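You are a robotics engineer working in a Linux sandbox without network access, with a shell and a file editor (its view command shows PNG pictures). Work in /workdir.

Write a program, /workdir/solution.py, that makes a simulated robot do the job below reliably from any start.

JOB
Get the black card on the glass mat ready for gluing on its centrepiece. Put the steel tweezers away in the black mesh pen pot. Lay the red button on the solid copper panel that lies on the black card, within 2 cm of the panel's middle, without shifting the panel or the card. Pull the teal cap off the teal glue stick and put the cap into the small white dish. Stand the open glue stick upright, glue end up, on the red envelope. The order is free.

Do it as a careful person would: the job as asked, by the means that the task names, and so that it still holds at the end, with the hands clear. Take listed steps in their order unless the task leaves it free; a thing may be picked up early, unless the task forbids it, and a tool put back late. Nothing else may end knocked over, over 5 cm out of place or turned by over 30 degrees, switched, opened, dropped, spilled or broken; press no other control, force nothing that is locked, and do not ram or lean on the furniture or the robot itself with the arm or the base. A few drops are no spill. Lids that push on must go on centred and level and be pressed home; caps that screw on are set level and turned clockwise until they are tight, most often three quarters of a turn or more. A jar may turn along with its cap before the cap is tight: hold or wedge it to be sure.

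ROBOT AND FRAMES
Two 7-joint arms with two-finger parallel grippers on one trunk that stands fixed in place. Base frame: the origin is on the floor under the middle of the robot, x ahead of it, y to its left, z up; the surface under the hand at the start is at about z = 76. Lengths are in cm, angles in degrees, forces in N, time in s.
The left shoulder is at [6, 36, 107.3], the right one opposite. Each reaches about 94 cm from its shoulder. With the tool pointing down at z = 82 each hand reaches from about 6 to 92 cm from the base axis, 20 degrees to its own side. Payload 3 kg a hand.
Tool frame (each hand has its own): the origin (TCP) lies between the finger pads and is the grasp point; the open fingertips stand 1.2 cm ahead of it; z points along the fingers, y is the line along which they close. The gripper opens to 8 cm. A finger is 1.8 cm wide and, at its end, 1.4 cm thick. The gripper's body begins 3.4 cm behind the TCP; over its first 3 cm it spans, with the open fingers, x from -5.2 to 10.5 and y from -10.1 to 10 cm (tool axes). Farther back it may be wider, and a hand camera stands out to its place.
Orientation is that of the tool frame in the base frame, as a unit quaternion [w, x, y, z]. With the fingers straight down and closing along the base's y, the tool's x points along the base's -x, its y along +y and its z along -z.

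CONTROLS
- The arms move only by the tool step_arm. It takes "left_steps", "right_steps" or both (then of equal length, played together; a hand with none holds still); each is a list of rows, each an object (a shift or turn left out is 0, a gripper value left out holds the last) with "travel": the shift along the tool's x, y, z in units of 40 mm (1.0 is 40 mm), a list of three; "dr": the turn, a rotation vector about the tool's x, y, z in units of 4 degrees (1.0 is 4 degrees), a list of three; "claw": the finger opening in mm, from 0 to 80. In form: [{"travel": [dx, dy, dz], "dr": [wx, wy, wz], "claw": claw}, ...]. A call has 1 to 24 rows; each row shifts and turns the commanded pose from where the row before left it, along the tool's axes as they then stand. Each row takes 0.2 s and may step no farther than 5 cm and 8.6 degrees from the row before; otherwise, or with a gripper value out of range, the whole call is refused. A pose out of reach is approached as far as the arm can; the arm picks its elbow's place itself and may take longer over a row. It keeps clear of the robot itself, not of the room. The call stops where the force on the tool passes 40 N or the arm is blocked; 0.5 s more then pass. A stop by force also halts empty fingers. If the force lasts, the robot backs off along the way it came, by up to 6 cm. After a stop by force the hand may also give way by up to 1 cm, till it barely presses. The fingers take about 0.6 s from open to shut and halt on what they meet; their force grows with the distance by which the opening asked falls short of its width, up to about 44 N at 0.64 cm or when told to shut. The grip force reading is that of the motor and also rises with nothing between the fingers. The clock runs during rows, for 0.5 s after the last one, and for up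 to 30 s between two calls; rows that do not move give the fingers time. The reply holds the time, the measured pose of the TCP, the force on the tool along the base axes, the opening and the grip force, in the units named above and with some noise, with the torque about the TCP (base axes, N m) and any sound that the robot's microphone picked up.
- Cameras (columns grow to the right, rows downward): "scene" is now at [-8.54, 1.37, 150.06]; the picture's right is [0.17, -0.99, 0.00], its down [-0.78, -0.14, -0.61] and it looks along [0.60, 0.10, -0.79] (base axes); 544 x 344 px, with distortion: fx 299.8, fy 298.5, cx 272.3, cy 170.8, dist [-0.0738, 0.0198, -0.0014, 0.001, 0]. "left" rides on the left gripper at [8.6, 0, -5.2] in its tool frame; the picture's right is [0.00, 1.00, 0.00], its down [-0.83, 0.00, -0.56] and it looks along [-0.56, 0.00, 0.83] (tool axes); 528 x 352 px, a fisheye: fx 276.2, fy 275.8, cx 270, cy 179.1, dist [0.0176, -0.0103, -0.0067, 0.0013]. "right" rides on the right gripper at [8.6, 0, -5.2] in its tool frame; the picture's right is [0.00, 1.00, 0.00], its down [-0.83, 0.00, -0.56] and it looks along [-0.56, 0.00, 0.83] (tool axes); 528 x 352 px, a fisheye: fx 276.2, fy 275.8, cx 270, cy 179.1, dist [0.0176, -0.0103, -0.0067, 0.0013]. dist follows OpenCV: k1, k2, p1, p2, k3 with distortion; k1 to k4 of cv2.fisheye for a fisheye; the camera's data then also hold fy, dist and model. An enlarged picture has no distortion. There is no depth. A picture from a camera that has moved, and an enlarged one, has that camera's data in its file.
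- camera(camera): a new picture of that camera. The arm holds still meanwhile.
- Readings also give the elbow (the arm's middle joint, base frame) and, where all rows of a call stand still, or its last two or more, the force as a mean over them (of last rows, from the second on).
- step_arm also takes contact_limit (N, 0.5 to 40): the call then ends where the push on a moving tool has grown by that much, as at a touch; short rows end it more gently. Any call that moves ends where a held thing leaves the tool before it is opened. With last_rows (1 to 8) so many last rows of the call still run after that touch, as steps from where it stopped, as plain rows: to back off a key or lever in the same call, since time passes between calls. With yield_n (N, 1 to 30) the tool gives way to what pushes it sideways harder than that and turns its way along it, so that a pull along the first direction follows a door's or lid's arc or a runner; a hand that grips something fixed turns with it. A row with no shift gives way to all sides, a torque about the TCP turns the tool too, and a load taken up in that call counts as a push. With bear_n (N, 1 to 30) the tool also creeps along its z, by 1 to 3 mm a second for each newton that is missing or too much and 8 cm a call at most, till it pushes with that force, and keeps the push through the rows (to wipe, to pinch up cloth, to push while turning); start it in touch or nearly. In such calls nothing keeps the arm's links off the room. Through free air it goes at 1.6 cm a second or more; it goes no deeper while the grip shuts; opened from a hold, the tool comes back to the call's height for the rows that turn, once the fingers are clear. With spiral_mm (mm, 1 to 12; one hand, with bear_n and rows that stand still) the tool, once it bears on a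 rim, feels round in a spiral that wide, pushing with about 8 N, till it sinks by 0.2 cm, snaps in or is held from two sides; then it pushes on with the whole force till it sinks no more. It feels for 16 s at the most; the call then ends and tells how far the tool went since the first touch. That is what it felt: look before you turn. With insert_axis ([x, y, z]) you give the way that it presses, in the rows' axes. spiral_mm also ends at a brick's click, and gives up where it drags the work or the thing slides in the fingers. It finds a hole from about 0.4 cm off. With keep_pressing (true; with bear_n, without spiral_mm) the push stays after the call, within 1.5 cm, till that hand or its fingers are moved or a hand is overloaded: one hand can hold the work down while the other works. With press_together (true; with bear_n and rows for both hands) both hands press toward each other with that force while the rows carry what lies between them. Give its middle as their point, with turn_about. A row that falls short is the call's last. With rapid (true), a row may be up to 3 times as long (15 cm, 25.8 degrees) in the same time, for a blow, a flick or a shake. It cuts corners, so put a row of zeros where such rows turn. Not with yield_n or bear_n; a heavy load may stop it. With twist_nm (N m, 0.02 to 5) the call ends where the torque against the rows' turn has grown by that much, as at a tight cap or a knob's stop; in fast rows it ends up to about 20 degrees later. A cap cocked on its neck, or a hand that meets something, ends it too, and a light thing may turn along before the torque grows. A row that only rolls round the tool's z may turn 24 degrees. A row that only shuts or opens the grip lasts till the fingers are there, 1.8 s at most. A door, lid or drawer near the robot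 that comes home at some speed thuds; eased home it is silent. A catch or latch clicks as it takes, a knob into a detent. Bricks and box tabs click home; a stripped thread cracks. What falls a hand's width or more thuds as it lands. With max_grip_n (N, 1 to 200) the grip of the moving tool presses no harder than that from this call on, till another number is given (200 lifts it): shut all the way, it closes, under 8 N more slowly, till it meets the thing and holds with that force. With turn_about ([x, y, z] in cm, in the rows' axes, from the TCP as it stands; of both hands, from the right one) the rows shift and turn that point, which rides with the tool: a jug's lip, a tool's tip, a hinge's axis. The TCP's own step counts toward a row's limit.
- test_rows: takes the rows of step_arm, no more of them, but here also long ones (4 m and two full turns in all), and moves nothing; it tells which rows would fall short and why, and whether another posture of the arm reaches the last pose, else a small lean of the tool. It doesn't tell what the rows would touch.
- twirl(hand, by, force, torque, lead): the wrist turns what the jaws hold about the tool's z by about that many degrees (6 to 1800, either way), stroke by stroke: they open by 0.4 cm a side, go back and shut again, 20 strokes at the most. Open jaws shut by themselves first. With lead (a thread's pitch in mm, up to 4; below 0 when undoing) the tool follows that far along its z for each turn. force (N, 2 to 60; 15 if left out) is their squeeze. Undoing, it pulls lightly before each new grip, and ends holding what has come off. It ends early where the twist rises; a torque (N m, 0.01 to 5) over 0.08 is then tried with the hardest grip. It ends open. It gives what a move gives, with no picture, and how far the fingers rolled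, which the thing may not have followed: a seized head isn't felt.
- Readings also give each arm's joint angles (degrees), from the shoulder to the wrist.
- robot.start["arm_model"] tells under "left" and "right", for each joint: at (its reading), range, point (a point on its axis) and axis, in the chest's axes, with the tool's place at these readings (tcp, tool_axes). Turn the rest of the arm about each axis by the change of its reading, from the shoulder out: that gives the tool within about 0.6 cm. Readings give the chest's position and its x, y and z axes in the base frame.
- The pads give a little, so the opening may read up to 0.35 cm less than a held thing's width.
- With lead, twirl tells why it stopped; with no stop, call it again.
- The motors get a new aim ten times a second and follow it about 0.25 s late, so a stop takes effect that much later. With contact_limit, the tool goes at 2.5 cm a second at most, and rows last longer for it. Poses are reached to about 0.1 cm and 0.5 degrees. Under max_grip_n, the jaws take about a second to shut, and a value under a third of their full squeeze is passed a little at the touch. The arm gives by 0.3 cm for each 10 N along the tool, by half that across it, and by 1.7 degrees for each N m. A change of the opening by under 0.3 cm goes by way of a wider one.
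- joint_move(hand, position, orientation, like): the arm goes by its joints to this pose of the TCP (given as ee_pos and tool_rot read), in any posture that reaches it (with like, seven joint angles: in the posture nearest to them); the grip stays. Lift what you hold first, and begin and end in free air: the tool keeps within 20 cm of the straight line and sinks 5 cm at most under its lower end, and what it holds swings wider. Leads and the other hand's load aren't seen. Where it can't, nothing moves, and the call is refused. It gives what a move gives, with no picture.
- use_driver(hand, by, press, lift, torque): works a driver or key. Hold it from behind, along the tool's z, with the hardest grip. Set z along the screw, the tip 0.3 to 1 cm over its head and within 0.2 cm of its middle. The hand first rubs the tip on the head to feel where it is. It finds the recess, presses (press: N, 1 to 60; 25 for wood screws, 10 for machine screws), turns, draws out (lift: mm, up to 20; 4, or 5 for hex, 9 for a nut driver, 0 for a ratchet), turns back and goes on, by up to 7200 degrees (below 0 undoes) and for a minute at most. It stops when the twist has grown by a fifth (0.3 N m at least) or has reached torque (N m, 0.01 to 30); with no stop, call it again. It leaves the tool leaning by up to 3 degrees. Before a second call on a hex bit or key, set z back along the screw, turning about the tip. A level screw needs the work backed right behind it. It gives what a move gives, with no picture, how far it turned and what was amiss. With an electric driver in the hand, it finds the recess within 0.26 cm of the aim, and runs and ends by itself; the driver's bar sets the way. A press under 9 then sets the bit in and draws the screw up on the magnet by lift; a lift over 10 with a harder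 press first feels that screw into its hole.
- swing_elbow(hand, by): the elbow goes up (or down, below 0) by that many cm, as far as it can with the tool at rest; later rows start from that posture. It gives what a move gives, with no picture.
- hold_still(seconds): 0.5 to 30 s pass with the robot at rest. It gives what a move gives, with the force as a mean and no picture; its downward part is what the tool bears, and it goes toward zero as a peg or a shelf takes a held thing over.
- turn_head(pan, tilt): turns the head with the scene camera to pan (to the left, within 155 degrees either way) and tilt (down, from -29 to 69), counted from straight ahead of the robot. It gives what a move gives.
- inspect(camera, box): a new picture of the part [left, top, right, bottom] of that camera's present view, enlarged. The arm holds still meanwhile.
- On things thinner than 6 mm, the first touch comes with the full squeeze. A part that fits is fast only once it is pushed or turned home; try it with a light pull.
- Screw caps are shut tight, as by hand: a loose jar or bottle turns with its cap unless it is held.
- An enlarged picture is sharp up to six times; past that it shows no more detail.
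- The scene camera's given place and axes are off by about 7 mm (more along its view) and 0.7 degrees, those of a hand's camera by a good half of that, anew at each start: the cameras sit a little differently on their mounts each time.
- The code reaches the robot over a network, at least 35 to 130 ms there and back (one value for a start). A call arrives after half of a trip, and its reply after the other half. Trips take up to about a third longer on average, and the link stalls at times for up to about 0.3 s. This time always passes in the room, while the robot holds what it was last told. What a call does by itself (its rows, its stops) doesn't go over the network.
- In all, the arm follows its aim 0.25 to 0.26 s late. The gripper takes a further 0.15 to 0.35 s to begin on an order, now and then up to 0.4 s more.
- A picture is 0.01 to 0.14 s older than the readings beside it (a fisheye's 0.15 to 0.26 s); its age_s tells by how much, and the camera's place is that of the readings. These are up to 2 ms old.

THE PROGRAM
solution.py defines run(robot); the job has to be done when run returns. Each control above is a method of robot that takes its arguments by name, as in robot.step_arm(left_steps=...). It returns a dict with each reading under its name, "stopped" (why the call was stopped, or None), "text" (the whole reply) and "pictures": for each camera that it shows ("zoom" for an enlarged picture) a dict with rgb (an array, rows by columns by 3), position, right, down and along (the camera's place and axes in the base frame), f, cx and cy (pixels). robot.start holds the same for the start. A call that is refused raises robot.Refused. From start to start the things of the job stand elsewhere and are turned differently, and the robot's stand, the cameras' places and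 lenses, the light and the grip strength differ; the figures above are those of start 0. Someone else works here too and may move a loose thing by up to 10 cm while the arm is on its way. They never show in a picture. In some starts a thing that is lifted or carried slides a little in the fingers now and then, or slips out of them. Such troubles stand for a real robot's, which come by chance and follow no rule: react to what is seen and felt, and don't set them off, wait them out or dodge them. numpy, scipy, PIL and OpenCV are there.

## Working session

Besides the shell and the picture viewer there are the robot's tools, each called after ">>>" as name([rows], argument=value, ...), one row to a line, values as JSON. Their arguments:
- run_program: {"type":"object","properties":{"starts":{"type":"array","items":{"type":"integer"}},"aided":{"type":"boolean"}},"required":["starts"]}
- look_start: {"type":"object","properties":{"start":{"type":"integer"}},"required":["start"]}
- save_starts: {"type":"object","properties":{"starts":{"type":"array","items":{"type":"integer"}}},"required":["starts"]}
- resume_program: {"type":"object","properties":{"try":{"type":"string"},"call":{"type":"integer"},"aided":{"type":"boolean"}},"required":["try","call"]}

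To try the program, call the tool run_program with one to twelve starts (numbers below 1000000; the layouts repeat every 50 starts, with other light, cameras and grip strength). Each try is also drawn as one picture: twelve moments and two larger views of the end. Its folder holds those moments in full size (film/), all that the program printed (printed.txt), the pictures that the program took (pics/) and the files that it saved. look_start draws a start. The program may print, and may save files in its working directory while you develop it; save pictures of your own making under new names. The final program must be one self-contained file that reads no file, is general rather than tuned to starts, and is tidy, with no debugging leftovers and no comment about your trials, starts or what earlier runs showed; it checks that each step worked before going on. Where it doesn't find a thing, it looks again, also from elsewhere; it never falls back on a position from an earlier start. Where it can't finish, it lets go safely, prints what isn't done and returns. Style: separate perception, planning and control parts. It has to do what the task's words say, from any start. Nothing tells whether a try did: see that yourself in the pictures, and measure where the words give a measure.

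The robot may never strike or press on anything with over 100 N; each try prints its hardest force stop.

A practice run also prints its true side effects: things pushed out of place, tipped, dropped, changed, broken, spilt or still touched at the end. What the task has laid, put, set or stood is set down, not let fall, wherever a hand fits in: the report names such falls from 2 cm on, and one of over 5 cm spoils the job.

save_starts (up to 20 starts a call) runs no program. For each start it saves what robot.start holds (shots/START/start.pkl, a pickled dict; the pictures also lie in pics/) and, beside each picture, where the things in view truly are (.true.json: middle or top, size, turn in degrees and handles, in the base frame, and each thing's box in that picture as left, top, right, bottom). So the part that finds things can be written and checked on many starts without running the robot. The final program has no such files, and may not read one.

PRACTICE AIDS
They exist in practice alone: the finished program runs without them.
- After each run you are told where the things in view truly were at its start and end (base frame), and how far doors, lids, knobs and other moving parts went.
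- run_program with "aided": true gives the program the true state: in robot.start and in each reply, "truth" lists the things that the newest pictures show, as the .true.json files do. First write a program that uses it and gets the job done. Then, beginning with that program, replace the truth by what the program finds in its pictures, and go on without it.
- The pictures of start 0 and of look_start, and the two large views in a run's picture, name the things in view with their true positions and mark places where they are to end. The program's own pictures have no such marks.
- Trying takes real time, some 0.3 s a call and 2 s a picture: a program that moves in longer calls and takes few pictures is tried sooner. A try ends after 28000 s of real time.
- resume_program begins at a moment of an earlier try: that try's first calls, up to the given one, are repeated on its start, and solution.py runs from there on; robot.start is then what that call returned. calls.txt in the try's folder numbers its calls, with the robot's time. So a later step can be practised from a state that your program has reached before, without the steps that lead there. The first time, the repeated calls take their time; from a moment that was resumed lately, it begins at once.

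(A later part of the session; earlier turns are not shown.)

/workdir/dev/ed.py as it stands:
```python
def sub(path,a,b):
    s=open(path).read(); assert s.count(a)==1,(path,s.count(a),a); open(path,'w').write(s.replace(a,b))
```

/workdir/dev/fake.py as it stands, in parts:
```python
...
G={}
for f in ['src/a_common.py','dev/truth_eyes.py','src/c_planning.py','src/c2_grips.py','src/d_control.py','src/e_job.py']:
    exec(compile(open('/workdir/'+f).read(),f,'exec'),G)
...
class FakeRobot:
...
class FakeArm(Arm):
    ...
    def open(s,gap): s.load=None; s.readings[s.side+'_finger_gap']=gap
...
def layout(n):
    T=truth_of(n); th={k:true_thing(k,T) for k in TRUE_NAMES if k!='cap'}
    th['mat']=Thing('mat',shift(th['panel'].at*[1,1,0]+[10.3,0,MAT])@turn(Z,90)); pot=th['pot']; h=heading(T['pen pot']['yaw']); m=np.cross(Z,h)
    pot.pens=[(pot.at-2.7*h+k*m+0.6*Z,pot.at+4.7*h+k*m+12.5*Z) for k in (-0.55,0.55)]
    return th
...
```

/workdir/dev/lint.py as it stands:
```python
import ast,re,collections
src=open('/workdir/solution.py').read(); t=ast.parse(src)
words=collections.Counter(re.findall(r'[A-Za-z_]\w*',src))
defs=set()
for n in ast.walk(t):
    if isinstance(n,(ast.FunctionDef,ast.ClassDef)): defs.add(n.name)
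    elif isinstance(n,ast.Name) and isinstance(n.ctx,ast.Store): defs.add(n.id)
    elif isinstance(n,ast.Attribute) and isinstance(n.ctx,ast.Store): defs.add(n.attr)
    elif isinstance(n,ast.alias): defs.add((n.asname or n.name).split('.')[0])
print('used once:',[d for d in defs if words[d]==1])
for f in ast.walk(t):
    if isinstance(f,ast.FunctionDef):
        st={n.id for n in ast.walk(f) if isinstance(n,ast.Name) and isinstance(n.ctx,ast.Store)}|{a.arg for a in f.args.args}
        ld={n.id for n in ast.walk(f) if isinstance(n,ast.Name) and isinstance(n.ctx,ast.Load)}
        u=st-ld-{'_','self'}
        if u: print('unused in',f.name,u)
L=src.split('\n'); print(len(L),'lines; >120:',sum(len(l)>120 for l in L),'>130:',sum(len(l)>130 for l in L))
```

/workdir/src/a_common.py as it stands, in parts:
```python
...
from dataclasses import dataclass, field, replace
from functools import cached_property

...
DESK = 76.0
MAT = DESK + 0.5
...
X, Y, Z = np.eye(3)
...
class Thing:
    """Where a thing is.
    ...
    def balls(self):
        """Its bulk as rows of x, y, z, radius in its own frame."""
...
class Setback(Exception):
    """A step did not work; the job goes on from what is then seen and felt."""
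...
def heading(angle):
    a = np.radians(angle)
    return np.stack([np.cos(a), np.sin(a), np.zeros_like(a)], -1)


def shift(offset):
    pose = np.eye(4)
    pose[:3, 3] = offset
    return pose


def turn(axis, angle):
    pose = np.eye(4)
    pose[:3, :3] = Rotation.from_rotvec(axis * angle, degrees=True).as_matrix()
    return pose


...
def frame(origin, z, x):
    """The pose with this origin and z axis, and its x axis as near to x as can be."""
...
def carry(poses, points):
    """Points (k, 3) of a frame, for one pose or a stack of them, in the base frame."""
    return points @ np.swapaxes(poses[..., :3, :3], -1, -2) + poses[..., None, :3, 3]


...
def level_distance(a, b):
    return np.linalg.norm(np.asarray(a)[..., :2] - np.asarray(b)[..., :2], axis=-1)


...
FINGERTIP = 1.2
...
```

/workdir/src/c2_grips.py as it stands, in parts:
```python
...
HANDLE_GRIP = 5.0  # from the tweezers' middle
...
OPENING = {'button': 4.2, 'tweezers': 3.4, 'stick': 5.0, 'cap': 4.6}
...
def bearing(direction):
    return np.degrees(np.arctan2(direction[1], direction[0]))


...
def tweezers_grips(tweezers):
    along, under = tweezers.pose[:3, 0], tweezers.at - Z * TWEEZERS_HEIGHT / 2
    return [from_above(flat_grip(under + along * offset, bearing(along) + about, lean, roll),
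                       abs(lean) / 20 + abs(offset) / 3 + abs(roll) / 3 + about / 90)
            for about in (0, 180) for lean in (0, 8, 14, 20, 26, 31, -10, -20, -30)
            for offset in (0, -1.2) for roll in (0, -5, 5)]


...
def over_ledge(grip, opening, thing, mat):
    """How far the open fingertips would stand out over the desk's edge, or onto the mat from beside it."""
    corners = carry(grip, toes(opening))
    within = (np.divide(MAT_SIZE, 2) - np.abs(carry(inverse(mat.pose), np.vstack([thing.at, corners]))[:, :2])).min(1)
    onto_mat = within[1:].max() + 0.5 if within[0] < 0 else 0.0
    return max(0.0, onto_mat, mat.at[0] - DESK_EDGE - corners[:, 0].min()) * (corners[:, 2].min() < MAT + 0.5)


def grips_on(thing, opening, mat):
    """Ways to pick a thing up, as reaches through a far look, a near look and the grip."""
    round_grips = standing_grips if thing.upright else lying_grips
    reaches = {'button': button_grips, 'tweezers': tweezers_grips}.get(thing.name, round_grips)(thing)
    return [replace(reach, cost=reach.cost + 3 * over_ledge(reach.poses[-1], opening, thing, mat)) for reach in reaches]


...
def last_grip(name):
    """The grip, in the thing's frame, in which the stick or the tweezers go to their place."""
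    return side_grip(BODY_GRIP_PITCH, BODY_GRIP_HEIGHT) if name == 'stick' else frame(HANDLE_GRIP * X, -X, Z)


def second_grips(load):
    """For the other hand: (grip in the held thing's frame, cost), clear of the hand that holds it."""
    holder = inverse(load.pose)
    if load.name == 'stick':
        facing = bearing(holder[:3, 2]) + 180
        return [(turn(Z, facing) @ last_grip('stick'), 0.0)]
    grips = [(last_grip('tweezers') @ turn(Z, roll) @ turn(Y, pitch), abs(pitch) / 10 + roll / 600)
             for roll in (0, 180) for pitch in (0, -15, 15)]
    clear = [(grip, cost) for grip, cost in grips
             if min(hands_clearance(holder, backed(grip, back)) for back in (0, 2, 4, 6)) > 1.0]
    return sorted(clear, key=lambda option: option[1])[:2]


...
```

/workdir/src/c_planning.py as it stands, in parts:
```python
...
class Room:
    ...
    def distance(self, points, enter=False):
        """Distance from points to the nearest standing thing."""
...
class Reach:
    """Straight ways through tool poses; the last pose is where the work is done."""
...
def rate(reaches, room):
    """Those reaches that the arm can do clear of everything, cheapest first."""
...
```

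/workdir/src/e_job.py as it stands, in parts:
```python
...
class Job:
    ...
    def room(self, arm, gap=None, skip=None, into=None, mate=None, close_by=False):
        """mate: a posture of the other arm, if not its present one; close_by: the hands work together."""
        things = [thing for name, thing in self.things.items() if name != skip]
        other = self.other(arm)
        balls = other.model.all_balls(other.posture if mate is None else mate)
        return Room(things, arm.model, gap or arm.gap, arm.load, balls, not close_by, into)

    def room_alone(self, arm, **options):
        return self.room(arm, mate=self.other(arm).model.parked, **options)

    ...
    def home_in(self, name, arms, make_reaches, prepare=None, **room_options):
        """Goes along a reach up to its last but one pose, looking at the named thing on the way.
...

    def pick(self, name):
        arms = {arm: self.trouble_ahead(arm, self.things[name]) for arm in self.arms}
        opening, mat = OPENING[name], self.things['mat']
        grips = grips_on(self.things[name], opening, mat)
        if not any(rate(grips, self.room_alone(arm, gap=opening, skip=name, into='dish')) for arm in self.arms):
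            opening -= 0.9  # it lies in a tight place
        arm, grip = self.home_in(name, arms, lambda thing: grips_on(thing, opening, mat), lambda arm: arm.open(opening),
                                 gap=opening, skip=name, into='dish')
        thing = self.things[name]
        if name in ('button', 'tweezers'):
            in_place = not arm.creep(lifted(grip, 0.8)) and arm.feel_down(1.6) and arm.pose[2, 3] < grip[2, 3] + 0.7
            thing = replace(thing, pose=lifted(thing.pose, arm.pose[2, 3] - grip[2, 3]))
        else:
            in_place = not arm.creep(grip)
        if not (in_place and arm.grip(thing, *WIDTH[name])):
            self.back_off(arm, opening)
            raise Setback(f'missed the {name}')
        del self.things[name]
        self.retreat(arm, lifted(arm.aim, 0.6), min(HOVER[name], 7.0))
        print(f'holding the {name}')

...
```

```bash
cd /workdir; cat > dev/t48.py <<'E'
from fake import *
# fallen things at chance places: is there a grip?   t48.py name count near
name,count,near=sys.argv[1],int(sys.argv[2]),sys.argv[3]
bad=[]; kinds={}
for n in range(count):
    th=layout(n%30); rng=np.random.default_rng(n); m=th['mat'].at
    th['button'].pose=shift(th['panel'].at)
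    if name!='tweezers': th['tweezers'].pose=frame(th['pot'].at+6.3*Z,X,Z)
    th['stick']=Thing('stick',shift(th['envelope'].at))
    r={'tweezers':0.28,'button':0}.get(name,1.25)
    while True:
        p=np.array([rng.uniform(m[0]-42,m[0]),rng.uniform(m[1]-35,m[1]+10),0]) if near=='any' else th[near].at*[1,1,0]+heading(rng.uniform(0,360))*rng.uniform(4,13)
        p[2]=(MAT if p[0]>m[0]-19 and abs(p[1]-m[1])<30 else DESK)+r
        t=Thing(name,shift(p)@turn(Z,rng.uniform(0,360))@turn(Y,90*(name in('stick','cap'))),capped=name=='stick' and n%2==0)
        b=t.balls(); c=carry(t.pose,b[:,:3])
        if min((level_distance(c,th['dish'].at)-b[:,3]).min()-4.8,(level_distance(c,th['pot'].at)-b[:,3]).min()-3.7,c[:,0].min()-m[0]+45,99 if name=='stick' else level_distance(c,th['stick'].at).min()-2.5)>0: break
    th[name]=t; j=G['Job'](FakeRobot(n%30)); j.things=th; ok=None
    for opening in (OPENING[name],OPENING[name]-0.9):
        rated=[x for arm in j.arms for x in rate(grips_on(t,opening,th['mat']),j.room_alone(arm,gap=opening,skip=name,into='dish'))[:1]]
        if rated: ok=min(x.cost for x in rated); break
    if ok is None: bad.append((n,'pot %.1f dish %.1f stick %.1f x %.0f'%(level_distance(c,th['pot'].at).min()-4,level_distance(c,th['dish'].at).min()-5.5,level_distance(c,th['stick'].at).min(),c[:,0].mean())))
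    else: kinds[int(ok//4)*4]=kinds.get(int(ok//4)*4,0)+1
print(name,near,'unreachable',len(bad),'of',count,'costs',sorted(kinds.items()),bad[:8])
E
export OMP_NUM_THREADS=1; (python3 dev/t48.py tweezers 60 pot; python3 dev/t48.py tweezers 60 any; python3 dev/t48.py button 40 any) > /tmp/a.txt 2>&1 & (python3 dev/t48.py stick 60 any; python3 dev/t48.py cap 60 any; python3 dev/t48.py cap 40 dish;  python3 dev/t48.py stick 40 dish) > /tmp/b.txt 2>&1; wait; cat /tmp/a.txt /tmp/b.txt
```

```text
tweezers pot unreachable 29 of 60 costs [(0, 24), (4, 7)] [(3, 'pot 2.0 dish 20.2 stick 11.0 x 40'), (4, 'pot 5.1 dish 7.2 stick 20.8 x 52'), (5, 'pot 6.9 dish 3.7 stick 27.8 x 40'), (6, 'pot 0.4 dish 9.5 stick 24.6 x 37'), (9, 'pot 2.5 dish 8.7 stick 41.8 x 34'), (10, 'pot 0.2 dish 17.8 stick 44.7 x 44'), (11, 'pot 5.9 dish 24.6 stick 52.9 x 28'), (14, 'pot 1.2 dish 21.6 stick 19.0 x 52')]
tweezers any unreachable 5 of 60 costs [(0, 48), (4, 6), (16, 1)] [(10, 'pot 32.7 dish 2.2 stick 51.2 x 77'), (31, 'pot 30.2 dish 1.3 stick 53.9 x 70'), (35, 'pot 2.5 dish 7.6 stick 21.1 x 36'), (36, 'pot 1.3 dish 10.6 stick 22.5 x 34'), (47, 'pot 31.7 dish 17.2 stick 30.7 x 68')]
button any unreachable 2 of 40 costs [(0, 35), (4, 1), (8, 1), (16, 1)] [(6, 'pot 11.4 dish -0.4 stick 33.8 x 50'), (32, 'pot 1.2 dish 24.9 stick 14.8 x 36')]
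stick any unreachable 1 of 60 costs [(0, 40), (4, 11), (8, 4), (12, 3), (16, 1)] [(36, 'pot 1.3 dish 8.2 stick 1.1 x 38')]
cap any unreachable 5 of 60 costs [(0, 31), (4, 12), (8, 11), (16, 1)] [(9, 'pot 25.1 dish 1.2 stick 45.0 x 59'), (14, 'pot 26.0 dish 1.2 stick 44.5 x 72'), (35, 'pot 2.8 dish 12.6 stick 23.8 x 36'), (36, 'pot 1.9 dish 14.9 stick 26.1 x 35'), (42, 'pot 28.7 dish 1.1 stick 29.5 x 55')]
cap dish unreachable 7 of 40 costs [(0, 11), (4, 10), (8, 12)] [(2, 'pot 26.8 dish 0.6 stick 37.4 x 58'), (3, 'pot 30.5 dish 1.5 stick 43.8 x 67'), (6, 'pot 9.9 dish 1.3 stick 36.5 x 48'), (14, 'pot 38.7 dish 1.3 stick 57.7 x 77'), (27, 'pot 23.0 dish 0.8 stick 50.3 x 48'), (30, 'pot 25.2 dish 2.0 stick 33.9 x 57'), (38, 'pot 18.7 dish 0.7 stick 29.0 x 47')]
stick dish unreachable 4 of 40 costs [(0, 25), (4, 3), (8, 6), (16, 2)] [(2, 'pot 35.8 dish 1.6 stick 1.1 x 65'), (16, 'pot 24.3 dish 3.0 stick 1.1 x 56'), (22, 'pot 11.0 dish 1.5 stick 1.1 x 53'), (39, 'pot 11.0 dish 1.1 stick 1.1 x 45')]
```

```bash
cd /workdir; cat > /tmp/e.py <<'E'
import sys,re; sys.path.insert(0,'dev')
from ed import sub
J='src/e_job.py'; C2='src/c2_grips.py'
sub(C2,"""                       abs(lean) / 20 + abs(offset) / 3 + abs(roll) / 3 + about / 90)
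            for about in (0, 180) for lean in (0, 8, 14, 20, 26, 31, -10, -20, -30)
            for offset in (0, -1.2) for roll in (0, -5, 5)]
""","""                       abs(lean) / 20 + abs(roll) / 3 + about / 90 + cost)
            for about in (0, 180) for lean in (0, 8, 14, 20, 26, 31, -10, -20, -30)
            for offset, cost in ((0, 0.0), (-1.2, 0.4), (-3.0, 4.0), (3.0, 8.0)) for roll in (0, -5, 5)]
""")
sub(C2,'''def grips_on(thing, opening, mat):
    """Ways to pick a thing up, as reaches through a far look, a near look and the grip."""
    round_grips = standing_grips if thing.upright else lying_grips
    reaches = {'button': button_grips, 'tweezers': tweezers_grips}.get(thing.name, round_grips)(thing)
    return [replace(reach, cost=reach.cost + 3 * over_ledge(reach.poses[-1], opening, thing, mat)) for reach in reaches]
''','''def turn_about(point, angle):
    return shift(point) @ turn(Z, angle) @ shift(-point)


def squared(thing, grip):
    """A lying thing as the closing fingers turn it."""
    if not thing.lying:
        return thing
    axis = thing.pose[:3, 0 if thing.name == 'tweezers' else 2]
    slant = (bearing(grip[:3, 1]) - bearing(axis) + 45) % 90 - 45
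    return replace(thing, pose=turn_about(carry(grip, FINGERTIP * Z[None])[0], slant) @ thing.pose)


def slanted(reaches, thing, room):
    """The same grips at a slant to a lying thing, where it has room to be turned square."""
    options, balls = [], thing.balls()
    for reach, slant in itertools.product(reaches, (-42, -22, 22, 42)):
        swing = turn_about(carry(reach.poses[-1], FINGERTIP * Z[None])[0], slant)
        poses = [swing @ pose for pose in reach.poses]
        before, after = (room.distance(carry(pose, balls[:, :3])) - balls[:, 3]
                         for pose in (thing.pose, squared(thing, poses[-1]).pose))
        if after.min() > min(0.0, before.min() - 0.3):
            options.append(Reach(poses, reach.cost + abs(slant) / 20))
    return options


def grips_on(thing, opening, mat, slant_in=None):
    """Ways to pick a thing up, as reaches through a far look, a near look and the grip.

    slant_in: the room, if the grips are to be at a slant.
    """
    round_grips = standing_grips if thing.upright else lying_grips
    reaches = {'button': button_grips, 'tweezers': tweezers_grips}.get(thing.name, round_grips)(thing)
    if slant_in is not None and thing.lying:
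        reaches = slanted(reaches, thing, slant_in)
    return [replace(reach, cost=reach.cost + 3 * over_ledge(reach.poses[-1], opening, thing, mat)) for reach in reaches]
''')
sub(C2,"""    grips = [(last_grip('tweezers') @ turn(Z, roll)""","""    if holder[0, 3] > HANDLE_GRIP - 3.2:
        return []
    grips = [(last_grip('tweezers') @ turn(Z, roll)""")
sub(J,"""        opening, mat = OPENING[name], self.things['mat']
        grips = grips_on(self.things[name], opening, mat)
        if not any(rate(grips, self.room_alone(arm, gap=opening, skip=name, into='dish')) for arm in self.arms):
            opening -= 0.9  # it lies in a tight place
        arm, grip = self.home_in(name, arms, lambda thing: grips_on(thing, opening, mat), lambda arm: arm.open(opening),
                                 gap=opening, skip=name, into='dish')
        thing = self.things[name]
""","""        opening, grips = self.kind_of_grip(name)
        arm, grip = self.home_in(name, arms, grips, lambda arm: arm.open(opening), gap=opening, skip=name, into='dish')
        thing = squared(self.things[name], grip)
""")
sub(J,"""    def pick(self, name):
""",'''    def kind_of_grip(self, name):
        """The opening and what makes the grips: the usual ones, or for a tight place narrower or slanted ones."""
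        for wider, slant in ((0.0, False), (-0.9, False), (0.9, True)):
            opening = OPENING[name] + wider
            rooms = [self.room_alone(arm, gap=opening, skip=name, into='dish') for arm in self.arms]
            grips = partial(grips_on, opening=opening, mat=self.things['mat'], slant_in=rooms[0] if slant else None)
            if any(rate(grips(self.things[name]), room) for room in rooms):
                return opening, grips
        raise Setback(f'no room for the fingers around the {name}')

    def pick(self, name):
''')
sub('src/a_common.py',"import cached_property","import cached_property, partial")
s=open('dev/t48.py').read()
a=s.index("    for opening in (OPEN"); b=s.index("    if ok is None")
s=s[:a]+"""    try:
        opening,grips=j.kind_of_grip(name); ok=round(opening-OPENING[name],1)
    except Setback: pass
"""+s[b:].replace("int(ok//4)*4","ok")
open('dev/t48.py','w').write(s)
E
python3 /tmp/e.py; export OMP_NUM_THREADS=1; time ((python3 dev/t48.py tweezers 60 pot; python3 dev/t48.py tweezers 60 any) > /tmp/a.txt 2>&1 & (python3 dev/t48.py cap 60 any; python3 dev/t48.py cap 40 dish;  python3 dev/t48.py stick 40 dish) > /tmp/b.txt 2>&1; wait); cat /tmp/a.txt /tmp/b.txt
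```

```text
tweezers pot unreachable 8 of 60 costs [(0.0, 46), (0.9, 6)] [(3, 'pot 2.0 dish 20.2 stick 11.0 x 40'), (6, 'pot 0.4 dish 9.5 stick 24.6 x 37'), (17, 'pot 1.3 dish 17.6 stick 54.2 x 41'), (22, 'pot 1.7 dish 11.5 stick 41.1 x 33'), (29, 'pot 1.2 dish 17.1 stick 15.7 x 34'), (31, 'pot 0.6 dish 16.4 stick 21.8 x 52'), (35, 'pot 0.8 dish 20.8 stick 8.2 x 32'), (44, 'pot 2.2 dish 25.7 stick 9.7 x 53')]
tweezers any unreachable 0 of 60 costs [(0.0, 60)] []
cap any unreachable 0 of 60 costs [(0.0, 55), (0.9, 5)] []
cap dish unreachable 1 of 40 costs [(-0.9, 2), (0.0, 31), (0.9, 6)] [(38, 'pot 18.7 dish 0.7 stick 29.0 x 47')]
stick dish unreachable 4 of 40 costs [(-0.9, 1), (0.0, 35)] [(2, 'pot 35.8 dish 1.6 stick 1.1 x 65'), (16, 'pot 24.3 dish 3.0 stick 1.1 x 56'), (22, 'pot 11.0 dish 1.5 stick 1.1 x 53'), (39, 'pot 11.0 dish 1.1 stick 1.1 x 45')]
real	7m9.306s
user	8m43.259s
sys	0m4.081s
```

```bash
cd /workdir; cat build.sh; wc -l src/*.py; ./build.sh final; python3 dev/lint.py; ./build.sh dev; ls runs | tail -3
```

```text
#!/bin/bash
# build.sh truth|dev|final
cd /workdir
case $1 in
 truth) cat src/a_common.py dev/truth_eyes.py src/c_planning.py src/c2_grips.py src/d_control.py src/e_job.py $2 dev/spy.py > solution.py;;
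 dev) cat src/a_common.py src/b*.py src/c_planning.py src/c2_grips.py src/d_control.py src/e_job.py $2 dev/spy.py > solution.py;;
 final) cat src/a_common.py src/b*.py src/c_planning.py src/c2_grips.py src/d_control.py src/e_job.py > solution.py;;
esac
python3 -m py_compile solution.py && wc -l solution.py
   205 src/a_common.py
   152 src/b1_views.py
   143 src/b2_search.py
   101 src/b3_shapes.py
    82 src/b4_calibration.py
   199 src/b5_eyes.py
   294 src/c2_grips.py
   317 src/c_planning.py
   124 src/d_control.py
   416 src/e_job.py
  2033 total
2033 solution.py
used once: []
2034 lines; >120: 0 >130: 0
2102 solution.py
031_start351
031_start359
031_start360
```

```bash
cd /workdir; cat src/e_job.py
```

```text
# ======================================================================================
# The job
# ======================================================================================

GOALS = {'button': 'the button on the middle of the copper panel',
         'tweezers': 'the tweezers in the pen pot',
         'stick': 'the open glue stick upright on the envelope',
         'cap': 'the cap in the dish'}
PLACES = {'button': 'panel', 'tweezers': 'pot', 'stick': 'envelope', 'cap': 'dish'}
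MOST_PICKS = 7  # tries to pick one thing up
PATIENCE = 4    # setbacks in a row before a load is put aside


def has_moved(before, now):
    turned = apart(before.pose, now.pose)[1] if now.lying else 0.0
    pens = max((np.abs(np.subtract(a, b)).max() for a, b in zip(before.pens, now.pens)), default=0.0)
    return level_distance(before.at, now.at) > 1.0 or turned > (20.0 if now.name == 'cap' else 8.0) or pens > 1.5


def is_done(name, things):
    thing, place = things.get(name), things.get(PLACES[name])
    if thing is None or place is None:
        return False
    if name == 'stick':
        offset = np.abs(carry(inverse(place.pose), thing.at[None])[0, :2])
        return thing.upright and not thing.capped and (offset < np.array(ENVELOPE_SIZE) / 2 - STICK_RADIUS).all()
    tolerance = {'button': 1.5, 'tweezers': POT_RADIUS, 'cap': DISH_RADIUS - CAP_RADIUS}[name]
    return level_distance(thing.at, place.at) < tolerance


class Job:
    def __init__(self, robot):
        self.robot = robot
        readings = dict(robot.start)
        self.left, self.right = self.arms = [Arm(robot, side, readings) for side in ('left', 'right')]
        self.eyes = Eyes(robot, self.arms)
        self.things = {}
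        self.fallen = set()  # what has slipped and not been set down since
        self.setbacks = 0  # in a row
        self.chance = np.random.default_rng(0)

    # ---- Getting an arm somewhere ----------------------------------------------------

    def other(self, arm):
        return self.left if arm is self.right else self.right

    def room(self, arm, gap=None, skip=None, into=None, mate=None, close_by=False):
        """mate: a posture of the other arm, if not its present one; close_by: the hands work together."""
        things = [thing for name, thing in self.things.items() if name != skip]
        other = self.other(arm)
        balls = other.model.all_balls(other.posture if mate is None else mate)
        return Room(things, arm.model, gap or arm.gap, arm.load, balls, not close_by, into)

    def room_alone(self, arm, **options):
        return self.room(arm, mate=self.other(arm).model.parked, **options)

    def travel(self, arm, posture):
        """To a posture by the joints, or else straight to its pose. Returns whether there was a way."""
        route = plan_swing(self.room(arm), arm.posture, posture)
        if route is not None and all(arm.swing(via) for via in route):
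            return True
        glide = plan_glide(self.room(arm), arm.posture, arm.model.poses(posture[None])[0])
        if glide is None or np.abs(glide[1] - posture).max() > 45:
            return False
        arm.move(*glide[0])
        return True

    def swing(self, arm, posture):
        """Travels to a posture; the other arm makes way if need be."""
        mate = self.other(arm)
        if not (self.travel(arm, posture) or self.travel(mate, mate.model.parked) and self.travel(arm, posture)):
            raise Setback(f'no clear way for the {arm.side} arm')

    def park(self, arm):
        """To its own side, where it is in no way and hides nothing."""
        if np.abs(arm.model.parked - arm.posture).max() > 8:
            self.swing(arm, arm.model.parked)

    def can_follow(self, room, posture, poses, tolerance=0.0):
        postures, followed = room.model.follow(posture[None], path_through(poses, piece_counts(poses))[None])
        return followed[0] and room.slack(postures[0]).min() >= -tolerance

    def go_to(self, arm, poses, postures, room):
        """To the first of the poses, in a posture from which the rest can be followed."""
        mate = self.other(arm)
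        if mate.load is None or self.room(arm).arm_slack(postures).min() < min(1.0, room.arm_slack(postures).min()):
            self.park(mate)
        if arm.load is not None or np.abs(postures[0] - arm.posture).max() < 25:
            glide = plan_glide(self.room(arm), arm.posture, poses[0])
            if (glide and arm.model.strain(glide[1]) < arm.model.strain(postures[0]) + 1.0
                    and self.can_follow(room, glide[1], poses)):
                arm.move(*glide[0])
                return
        self.swing(arm, postures[0])
        if apart(arm.aim, poses[0])[0] > 0.3:
            arm.move(poses[0])

    def vary(self):
        """A cost by chance, so that what has failed is tried in another way."""
        return self.chance.uniform(0, 0.4 * self.setbacks)

    def choose(self, arms, reaches, **room_options):
        """The best arm and reach, with the room that was assumed. arms gives each arm's extra cost."""
        options = []
        for arm, extra in arms.items():
            room = self.room_alone(arm, **room_options)
            rated = rate(reaches, room)[:40]
            if rated:
                in_the_way = self.room(arm).arm_slack(np.array([reach.postures[0] for reach in rated])) < 0
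                for reach, crossed in zip(rated, in_the_way):
                    travel = np.abs(reach.postures[0] - arm.posture).max() / 300 + 0.5 * crossed
                    options.append((reach.cost + travel + extra + self.vary(), arm, reach, room))
        if not options:
            raise Setback('no way to reach it clear of other things')
        return min(options, key=lambda option: option[0])[1:]

    def retreat(self, arm, start, length=7.0):
        arm.move(start, plan_retreat(self.room(arm), arm.posture, start, length), step=1.5)

    def back_off(self, arm, opening):
        """Lets go and takes the hand away without touching what it held."""
        arm.open(opening)
        self.retreat(arm, backed(arm.aim, 5.0))

    # ---- Looking ---------------------------------------------------------------------

    def tour(self, arms, wider):
        """Pictures of the desk from the lookouts."""
        for arm in self.arms:
            if arm.aim[2, 3] > TRAVEL_HEIGHT + 10:
                arm.move(lifted(arm.aim, TRAVEL_HEIGHT - arm.aim[2, 3]))  # out from between the lamps
        views = []
        for arm in arms:
            self.park(self.other(arm))
            if arm.load is None:
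                arm.open(8.0)
            for posture, strain in zip(*arm.model.solve(np.array(lookouts(arm.model.sign, wider)))):
                if np.isfinite(strain) and self.room(arm).slack(posture[None])[0] > 0 and self.travel(arm, posture):
                    views.append(self.eyes.take(arm))
        return views

    def survey(self):
        """Finds everything anew; for what is missing it looks from elsewhere too."""
        arms = [arm for arm in self.arms if arm.load is None] or self.arms
        held = {arm.load.name: arm.load for arm in self.arms if arm.load}
        views = []
        for effort in ('usual', 'wider', 'guess'):
            if effort != 'guess':
                views += self.tour(arms, effort == 'wider')
            found = self.eyes.survey(views, self.things, held, effort == 'guess') if self.eyes.calibrate(views) else {}
            missing = (set(GOALS) | set(PLACES.values())) - set(found) - set(held)
            stick = found.get('stick') or held.get('stick')
            if stick is None or stick.capped:
                missing.discard('cap')
            self.things.update(found)
            if not missing:
                break
        for name in missing:
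            print(f'the {name} is nowhere to be seen')
            self.things.pop(name, None)

    def look_again(self, arm, name):
        """Updates the named thing and what stands near it; returns whether it was seen."""
        seen = self.eyes.close_look(arm, name, self.things)
        self.things.update(seen)
        return name in seen

    def home_in(self, name, arms, make_reaches, prepare=None, **room_options):
        """Goes along a reach up to its last but one pose, looking at the named thing on the way.

        The reach follows small corrections; where the thing has been moved, it is planned anew.
        Returns the arm and the last pose.
        """
        for attempt in range(5):
            if name not in self.things:
                raise LostSight(f'the {name} has not been found')
            arm, reach, room = self.choose(arms, make_reaches(self.things[name]), **room_options)
            poses, planned, load = reach.poses, self.things[name], arm.load
            if prepare:
                prepare(arm)
            self.go_to(arm, poses, reach.postures, room)
            for stage in range(len(poses) - 1):
                seen = self.look_again(arm, name)
                if not seen and stage == 0:
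                    raise LostSight(f'the {name} is not in sight')
                doubtful = not seen and attempt < 2  # if it is there each time from afar, the fingers only hide it
                now = self.things[name]
                change = now.pose @ inverse(planned.pose) if now.lying else shift(now.at - planned.at)
                slide = load.pose @ inverse(arm.load.pose) if load else np.eye(4)
                ahead = [arm.aim] + [change @ pose @ slide for pose in poses[stage + 1:]]
                clear = self.can_follow(self.room(arm, **room_options), arm.posture, ahead, 0.3)
                if doubtful or has_moved(planned, now) or not clear:
                    print(f'things have changed on the way to the {name}; planning anew')
                    if stage:
                        arm.move(came_from)
                    break
                if len(ahead) == 2:
                    return arm, ahead[-1]
                came_from = arm.aim
                if arm.creep(ahead[1], limit=5.0):
                    arm.move(came_from)
                    raise Setback(f'touched something on the way to the {name}')
        raise Setback(f'could not get lined up with the {name}')

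    # ---- Picking up and setting down -------------------------------------------------

    def trouble_ahead(self, arm, thing):
        """The cost of putting the stick or the tweezers in their place, if this arm picks them up."""
        name, place = thing.name, self.things[PLACES[thing.name]]
        if name not in ('stick', 'tweezers'):
            return 0.0
        last = self.other(arm) if name == 'tweezers' or thing.capped and thing.upright else arm
        room = self.room_alone(last, gap=WIDTH[name][1], skip=name, into=place.name)
        rated = rate(ways_to_place(Thing(name, inverse(last_grip(name))), place), room)
        return rated[0].cost if rated else 10.0

    def kind_of_grip(self, name):
        """The opening and what makes the grips: the usual ones, or for a tight place narrower or slanted ones."""
        for wider, slant in ((0.0, False), (-0.9, False), (0.9, True)):
            opening = OPENING[name] + wider
            rooms = [self.room_alone(arm, gap=opening, skip=name, into='dish') for arm in self.arms]
            grips = partial(grips_on, opening=opening, mat=self.things['mat'], slant_in=rooms[0] if slant else None)
            if any(rate(grips(self.things[name]), room) for room in rooms):
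                return opening, grips
        raise Setback(f'no room for the fingers around the {name}')

    def pick(self, name):
        arms = {arm: self.trouble_ahead(arm, self.things[name]) for arm in self.arms}
        opening, grips = self.kind_of_grip(name)
        arm, grip = self.home_in(name, arms, grips, lambda arm: arm.open(opening), gap=opening, skip=name, into='dish')
        thing = squared(self.things[name], grip)
        if name in ('button', 'tweezers'):
            in_place = not arm.creep(lifted(grip, 0.8)) and arm.feel_down(1.6) and arm.pose[2, 3] < grip[2, 3] + 0.7
            thing = replace(thing, pose=lifted(thing.pose, arm.pose[2, 3] - grip[2, 3]))
        else:
            in_place = not arm.creep(grip)
        if not (in_place and arm.grip(thing, *WIDTH[name])):
            self.back_off(arm, opening)
            raise Setback(f'missed the {name}')
        del self.things[name]
        self.retreat(arm, lifted(arm.aim, 0.6), min(HOVER[name], 7.0))
        print(f'holding the {name}')

    def set_down(self, arm, pose, above=1.9, below=1.5):
        """Lowers the load until it rests, near the expected pose, and lets go."""
        name = arm.load.name
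        touched = arm.creep(lifted(pose, 0.9), limit=2.5, step=0.25) or arm.feel_down(0.9 + below)
        if not touched or arm.pose[2, 3] - pose[2, 3] > above:
            arm.move(lifted(arm.aim, 14.0 if name == 'tweezers' else 3.0), step=1.5)
            raise Setback(f'the {name} did not come to rest at the right height')
        if name == 'button':
            arm.move(lifted(arm.aim, 0.2))  # so that the opening fingers do not drag the panel
        self.things[name] = arm.held()
        self.fallen.discard(name)
        self.back_off(arm, arm.width + RELEASE[name])
        if not self.look_again(arm, name):
            raise LostSight(f'the {name} is not where it was set down')
        print(f'set the {name} down')

    def put_in_place(self, arm):
        name = PLACES[arm.load.name]
        _, pose = self.home_in(name, {arm: 0.0}, lambda place: ways_to_place(arm.load, place),
                               gap=arm.width + RELEASE[arm.load.name], into=name)
        self.set_down(arm, pose)

    def put_aside(self, arm):
        """Sets the load down on a bare part of the desk."""
        rooms = [Room(self.things.values(), hand.model, OPENING[arm.load.name]) for hand in self.arms]
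        _, reach, room = self.choose({arm: 0.0}, ways_aside(arm.load, self.things, rooms))
        self.go_to(arm, reach.poses, reach.postures, room)
        arm.creep(reach.poses[1])
        self.set_down(arm, reach.poses[2])

    # ---- Work for two hands ----------------------------------------------------------

    def meet(self, holder):
        """Brings the other hand to grip what the holder has. Returns that hand."""
        taker, name = self.other(holder), holder.load.name
        pairs = meetings(holder.load, taker.model.sign, self.things)
        holder_room = self.room_alone(holder)
        firsts = {reach.tag: reach for reach in rate([pair[0] for pair in pairs], holder_room)}
        seconds = rate([pair[1] for pair in pairs if pair[1].tag in firsts], self.room_alone(taker, gap=OPENING[name]))
        for second in sorted(seconds, key=lambda reach: reach.cost + firsts[reach.tag].cost + self.vary()):
            first = firsts[second.tag]
            if self.room(taker, mate=first.postures[-1], close_by=True).arm_slack(second.postures).min() >= 0:
                break
        else:
            raise Setback('no room for the hands to meet')
        self.go_to(holder, first.poses[::-1], first.postures[::-1], holder_room)
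        taker.open(OPENING[name])
        far = backed(second.poses[0], 6)
        if not self.travel(taker, taker.model.converge(second.postures[:1], far[None], 6)[0][0]):
            raise Setback(f'no clear way for the {taker.side} arm')
        in_thing = inverse(first.poses[-1] @ holder.load.pose) @ second.poses[-1]
        taker.move(second.poses[0])
        holder.load = self.eyes.look_at_load(holder, taker)
        grip = holder.pose @ holder.load.pose @ in_thing
        if taker.creep(backed(grip, 4.0)) or taker.creep(grip) or not taker.grip(holder.held(), *WIDTH[name]):
            taker.open(OPENING[name])
            taker.move(backed(taker.aim, 12.0), step=1.5)
            raise Setback(f'the {taker.side} hand did not get hold of the {name}')
        return taker

    def hand_over_tweezers(self, holder):
        self.meet(holder)
        holder.open(3.0)
        holder.move(backed(holder.aim, 9.0), step=1.5)

    def pull_cap(self, holder):
        """The other hand takes the stick's body, and the holder draws the cap off."""
        taker = self.meet(holder)
        stick, whole = taker.held(), holder.load
        cap = Thing('cap', inverse(holder.pose) @ stick.pose @ shift((STICK_SHOULDER + CAP_LENGTH / 2) * Z))
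        holder.load, holder.heard, axis = None, '', stick.pose[:3, 2]
        try:
            holder.move(shift(1.0 * axis) @ holder.aim, step=0.2)
            holder.move(shift((PULL - 1.0) * axis) @ holder.aim, step=0.6)
        except Setback:
            if 'pop' not in holder.heard:
                holder.open(OPENING['stick'])
                holder.move(backed(holder.aim, 9.0), step=1.5)
                raise
        holder.move(backed(holder.aim, 6.0), step=1.5)
        parted = 'pop' in holder.heard or holder.gripping and taker.gripping
        holder.load, taker.load.capped = cap if parted else whole, not parted
        holder.check_load()
        taker.check_load()
        print('pulled the cap off')

    # ---- The whole -------------------------------------------------------------------

    def carry_on(self, arm):
        """The next step for what this hand holds."""
        load = arm.load
        if self.setbacks >= PATIENCE + 3:
            self.let_go(arm)
        elif self.setbacks >= PATIENCE or not can_stand(load):
            self.put_aside(arm)
        elif load.name == 'tweezers' and load.pose[2, 0] > -0.8:
            self.hand_over_tweezers(arm)
        elif load.capped and inverse(load.pose)[2, 3] > STICK_SHOULDER:
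            self.pull_cap(arm)
        else:
            self.put_in_place(arm)

    def wants_work(self, name):
        """Whether a thing has yet to be put in its place; what fell there by chance is set down properly."""
        if name not in self.things or PLACES[name] not in self.things:
            return False
        return not is_done(name, self.things) or name in self.fallen or self.things[name].lying

    def note_slip(self, thing):
        """Tweezers that hung over the pot's mouth are in the pot, unless they are seen elsewhere."""
        pot = self.things.get('pot')
        if thing.name == 'tweezers' and not thing.lying and pot and level_distance(thing.at, pot.at) < POT_RADIUS:
            fall = thing.at[2] - pot.at[2] - TWEEZERS_LENGTH / 2
            self.things['tweezers'] = replace(thing, pose=lifted(thing.pose, -fall))
        elif thing.name != 'tweezers':
            self.fallen.add(thing.name)

    def let_go(self, arm):
        """The last resort: lowers the load where it is until it rests, and opens the hand."""
        arm.creep(lifted(arm.aim, DESK - arm.aim[2, 3]), limit=2.5)
        self.back_off(arm, arm.width + RELEASE[arm.load.name])

    def finish(self):
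        """Empties the hands, takes them out of the way and tells how the job stands."""
        for step in (self.put_aside, self.let_go, self.park):
            for arm in self.arms:
                if arm.load or step == self.park:
                    try:
                        step(arm)
                    except Setback as setback:
                        print(f'setback: {setback}')
        for name, goal in GOALS.items():
            print(f'{"done" if is_done(name, self.things) else "NOT done"}: {goal}')

    def work(self):
        picks = dict.fromkeys(GOALS, 0)
        stale, checked = True, False
        while self.setbacks < 3 * PATIENCE:
            holding = [arm for arm in self.arms if arm.load]
            todo = [name for name in GOALS if self.wants_work(name) and picks[name] < MOST_PICKS]
            todo.sort(key=lambda name: picks[name] // 2)  # the other steps may clear the way for one that is stuck
            try:
                for arm in holding:
                    arm.check_load()
                if stale:
                    self.survey()
                    stale, checked = False, True
                    continue
                elif holding:
                    checked = False
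                    self.carry_on(max(holding, key=lambda arm: arm.load.name == 'stick'))
                elif todo:
                    self.setbacks = picks[todo[0]]
                    picks[todo[0]] += 1
                    checked = False
                    self.pick(todo[0])
                elif not checked:
                    stale = True
                else:
                    break
                self.setbacks = 0
            except Setback as setback:
                print(f'setback: {setback}')
                self.setbacks += 1
                stale = stale or isinstance(setback, LostSight)
                if isinstance(setback, Slip):
                    self.note_slip(setback.thing)


def run(robot):
    job = Job(robot)
    job.work()
    job.finish()
```

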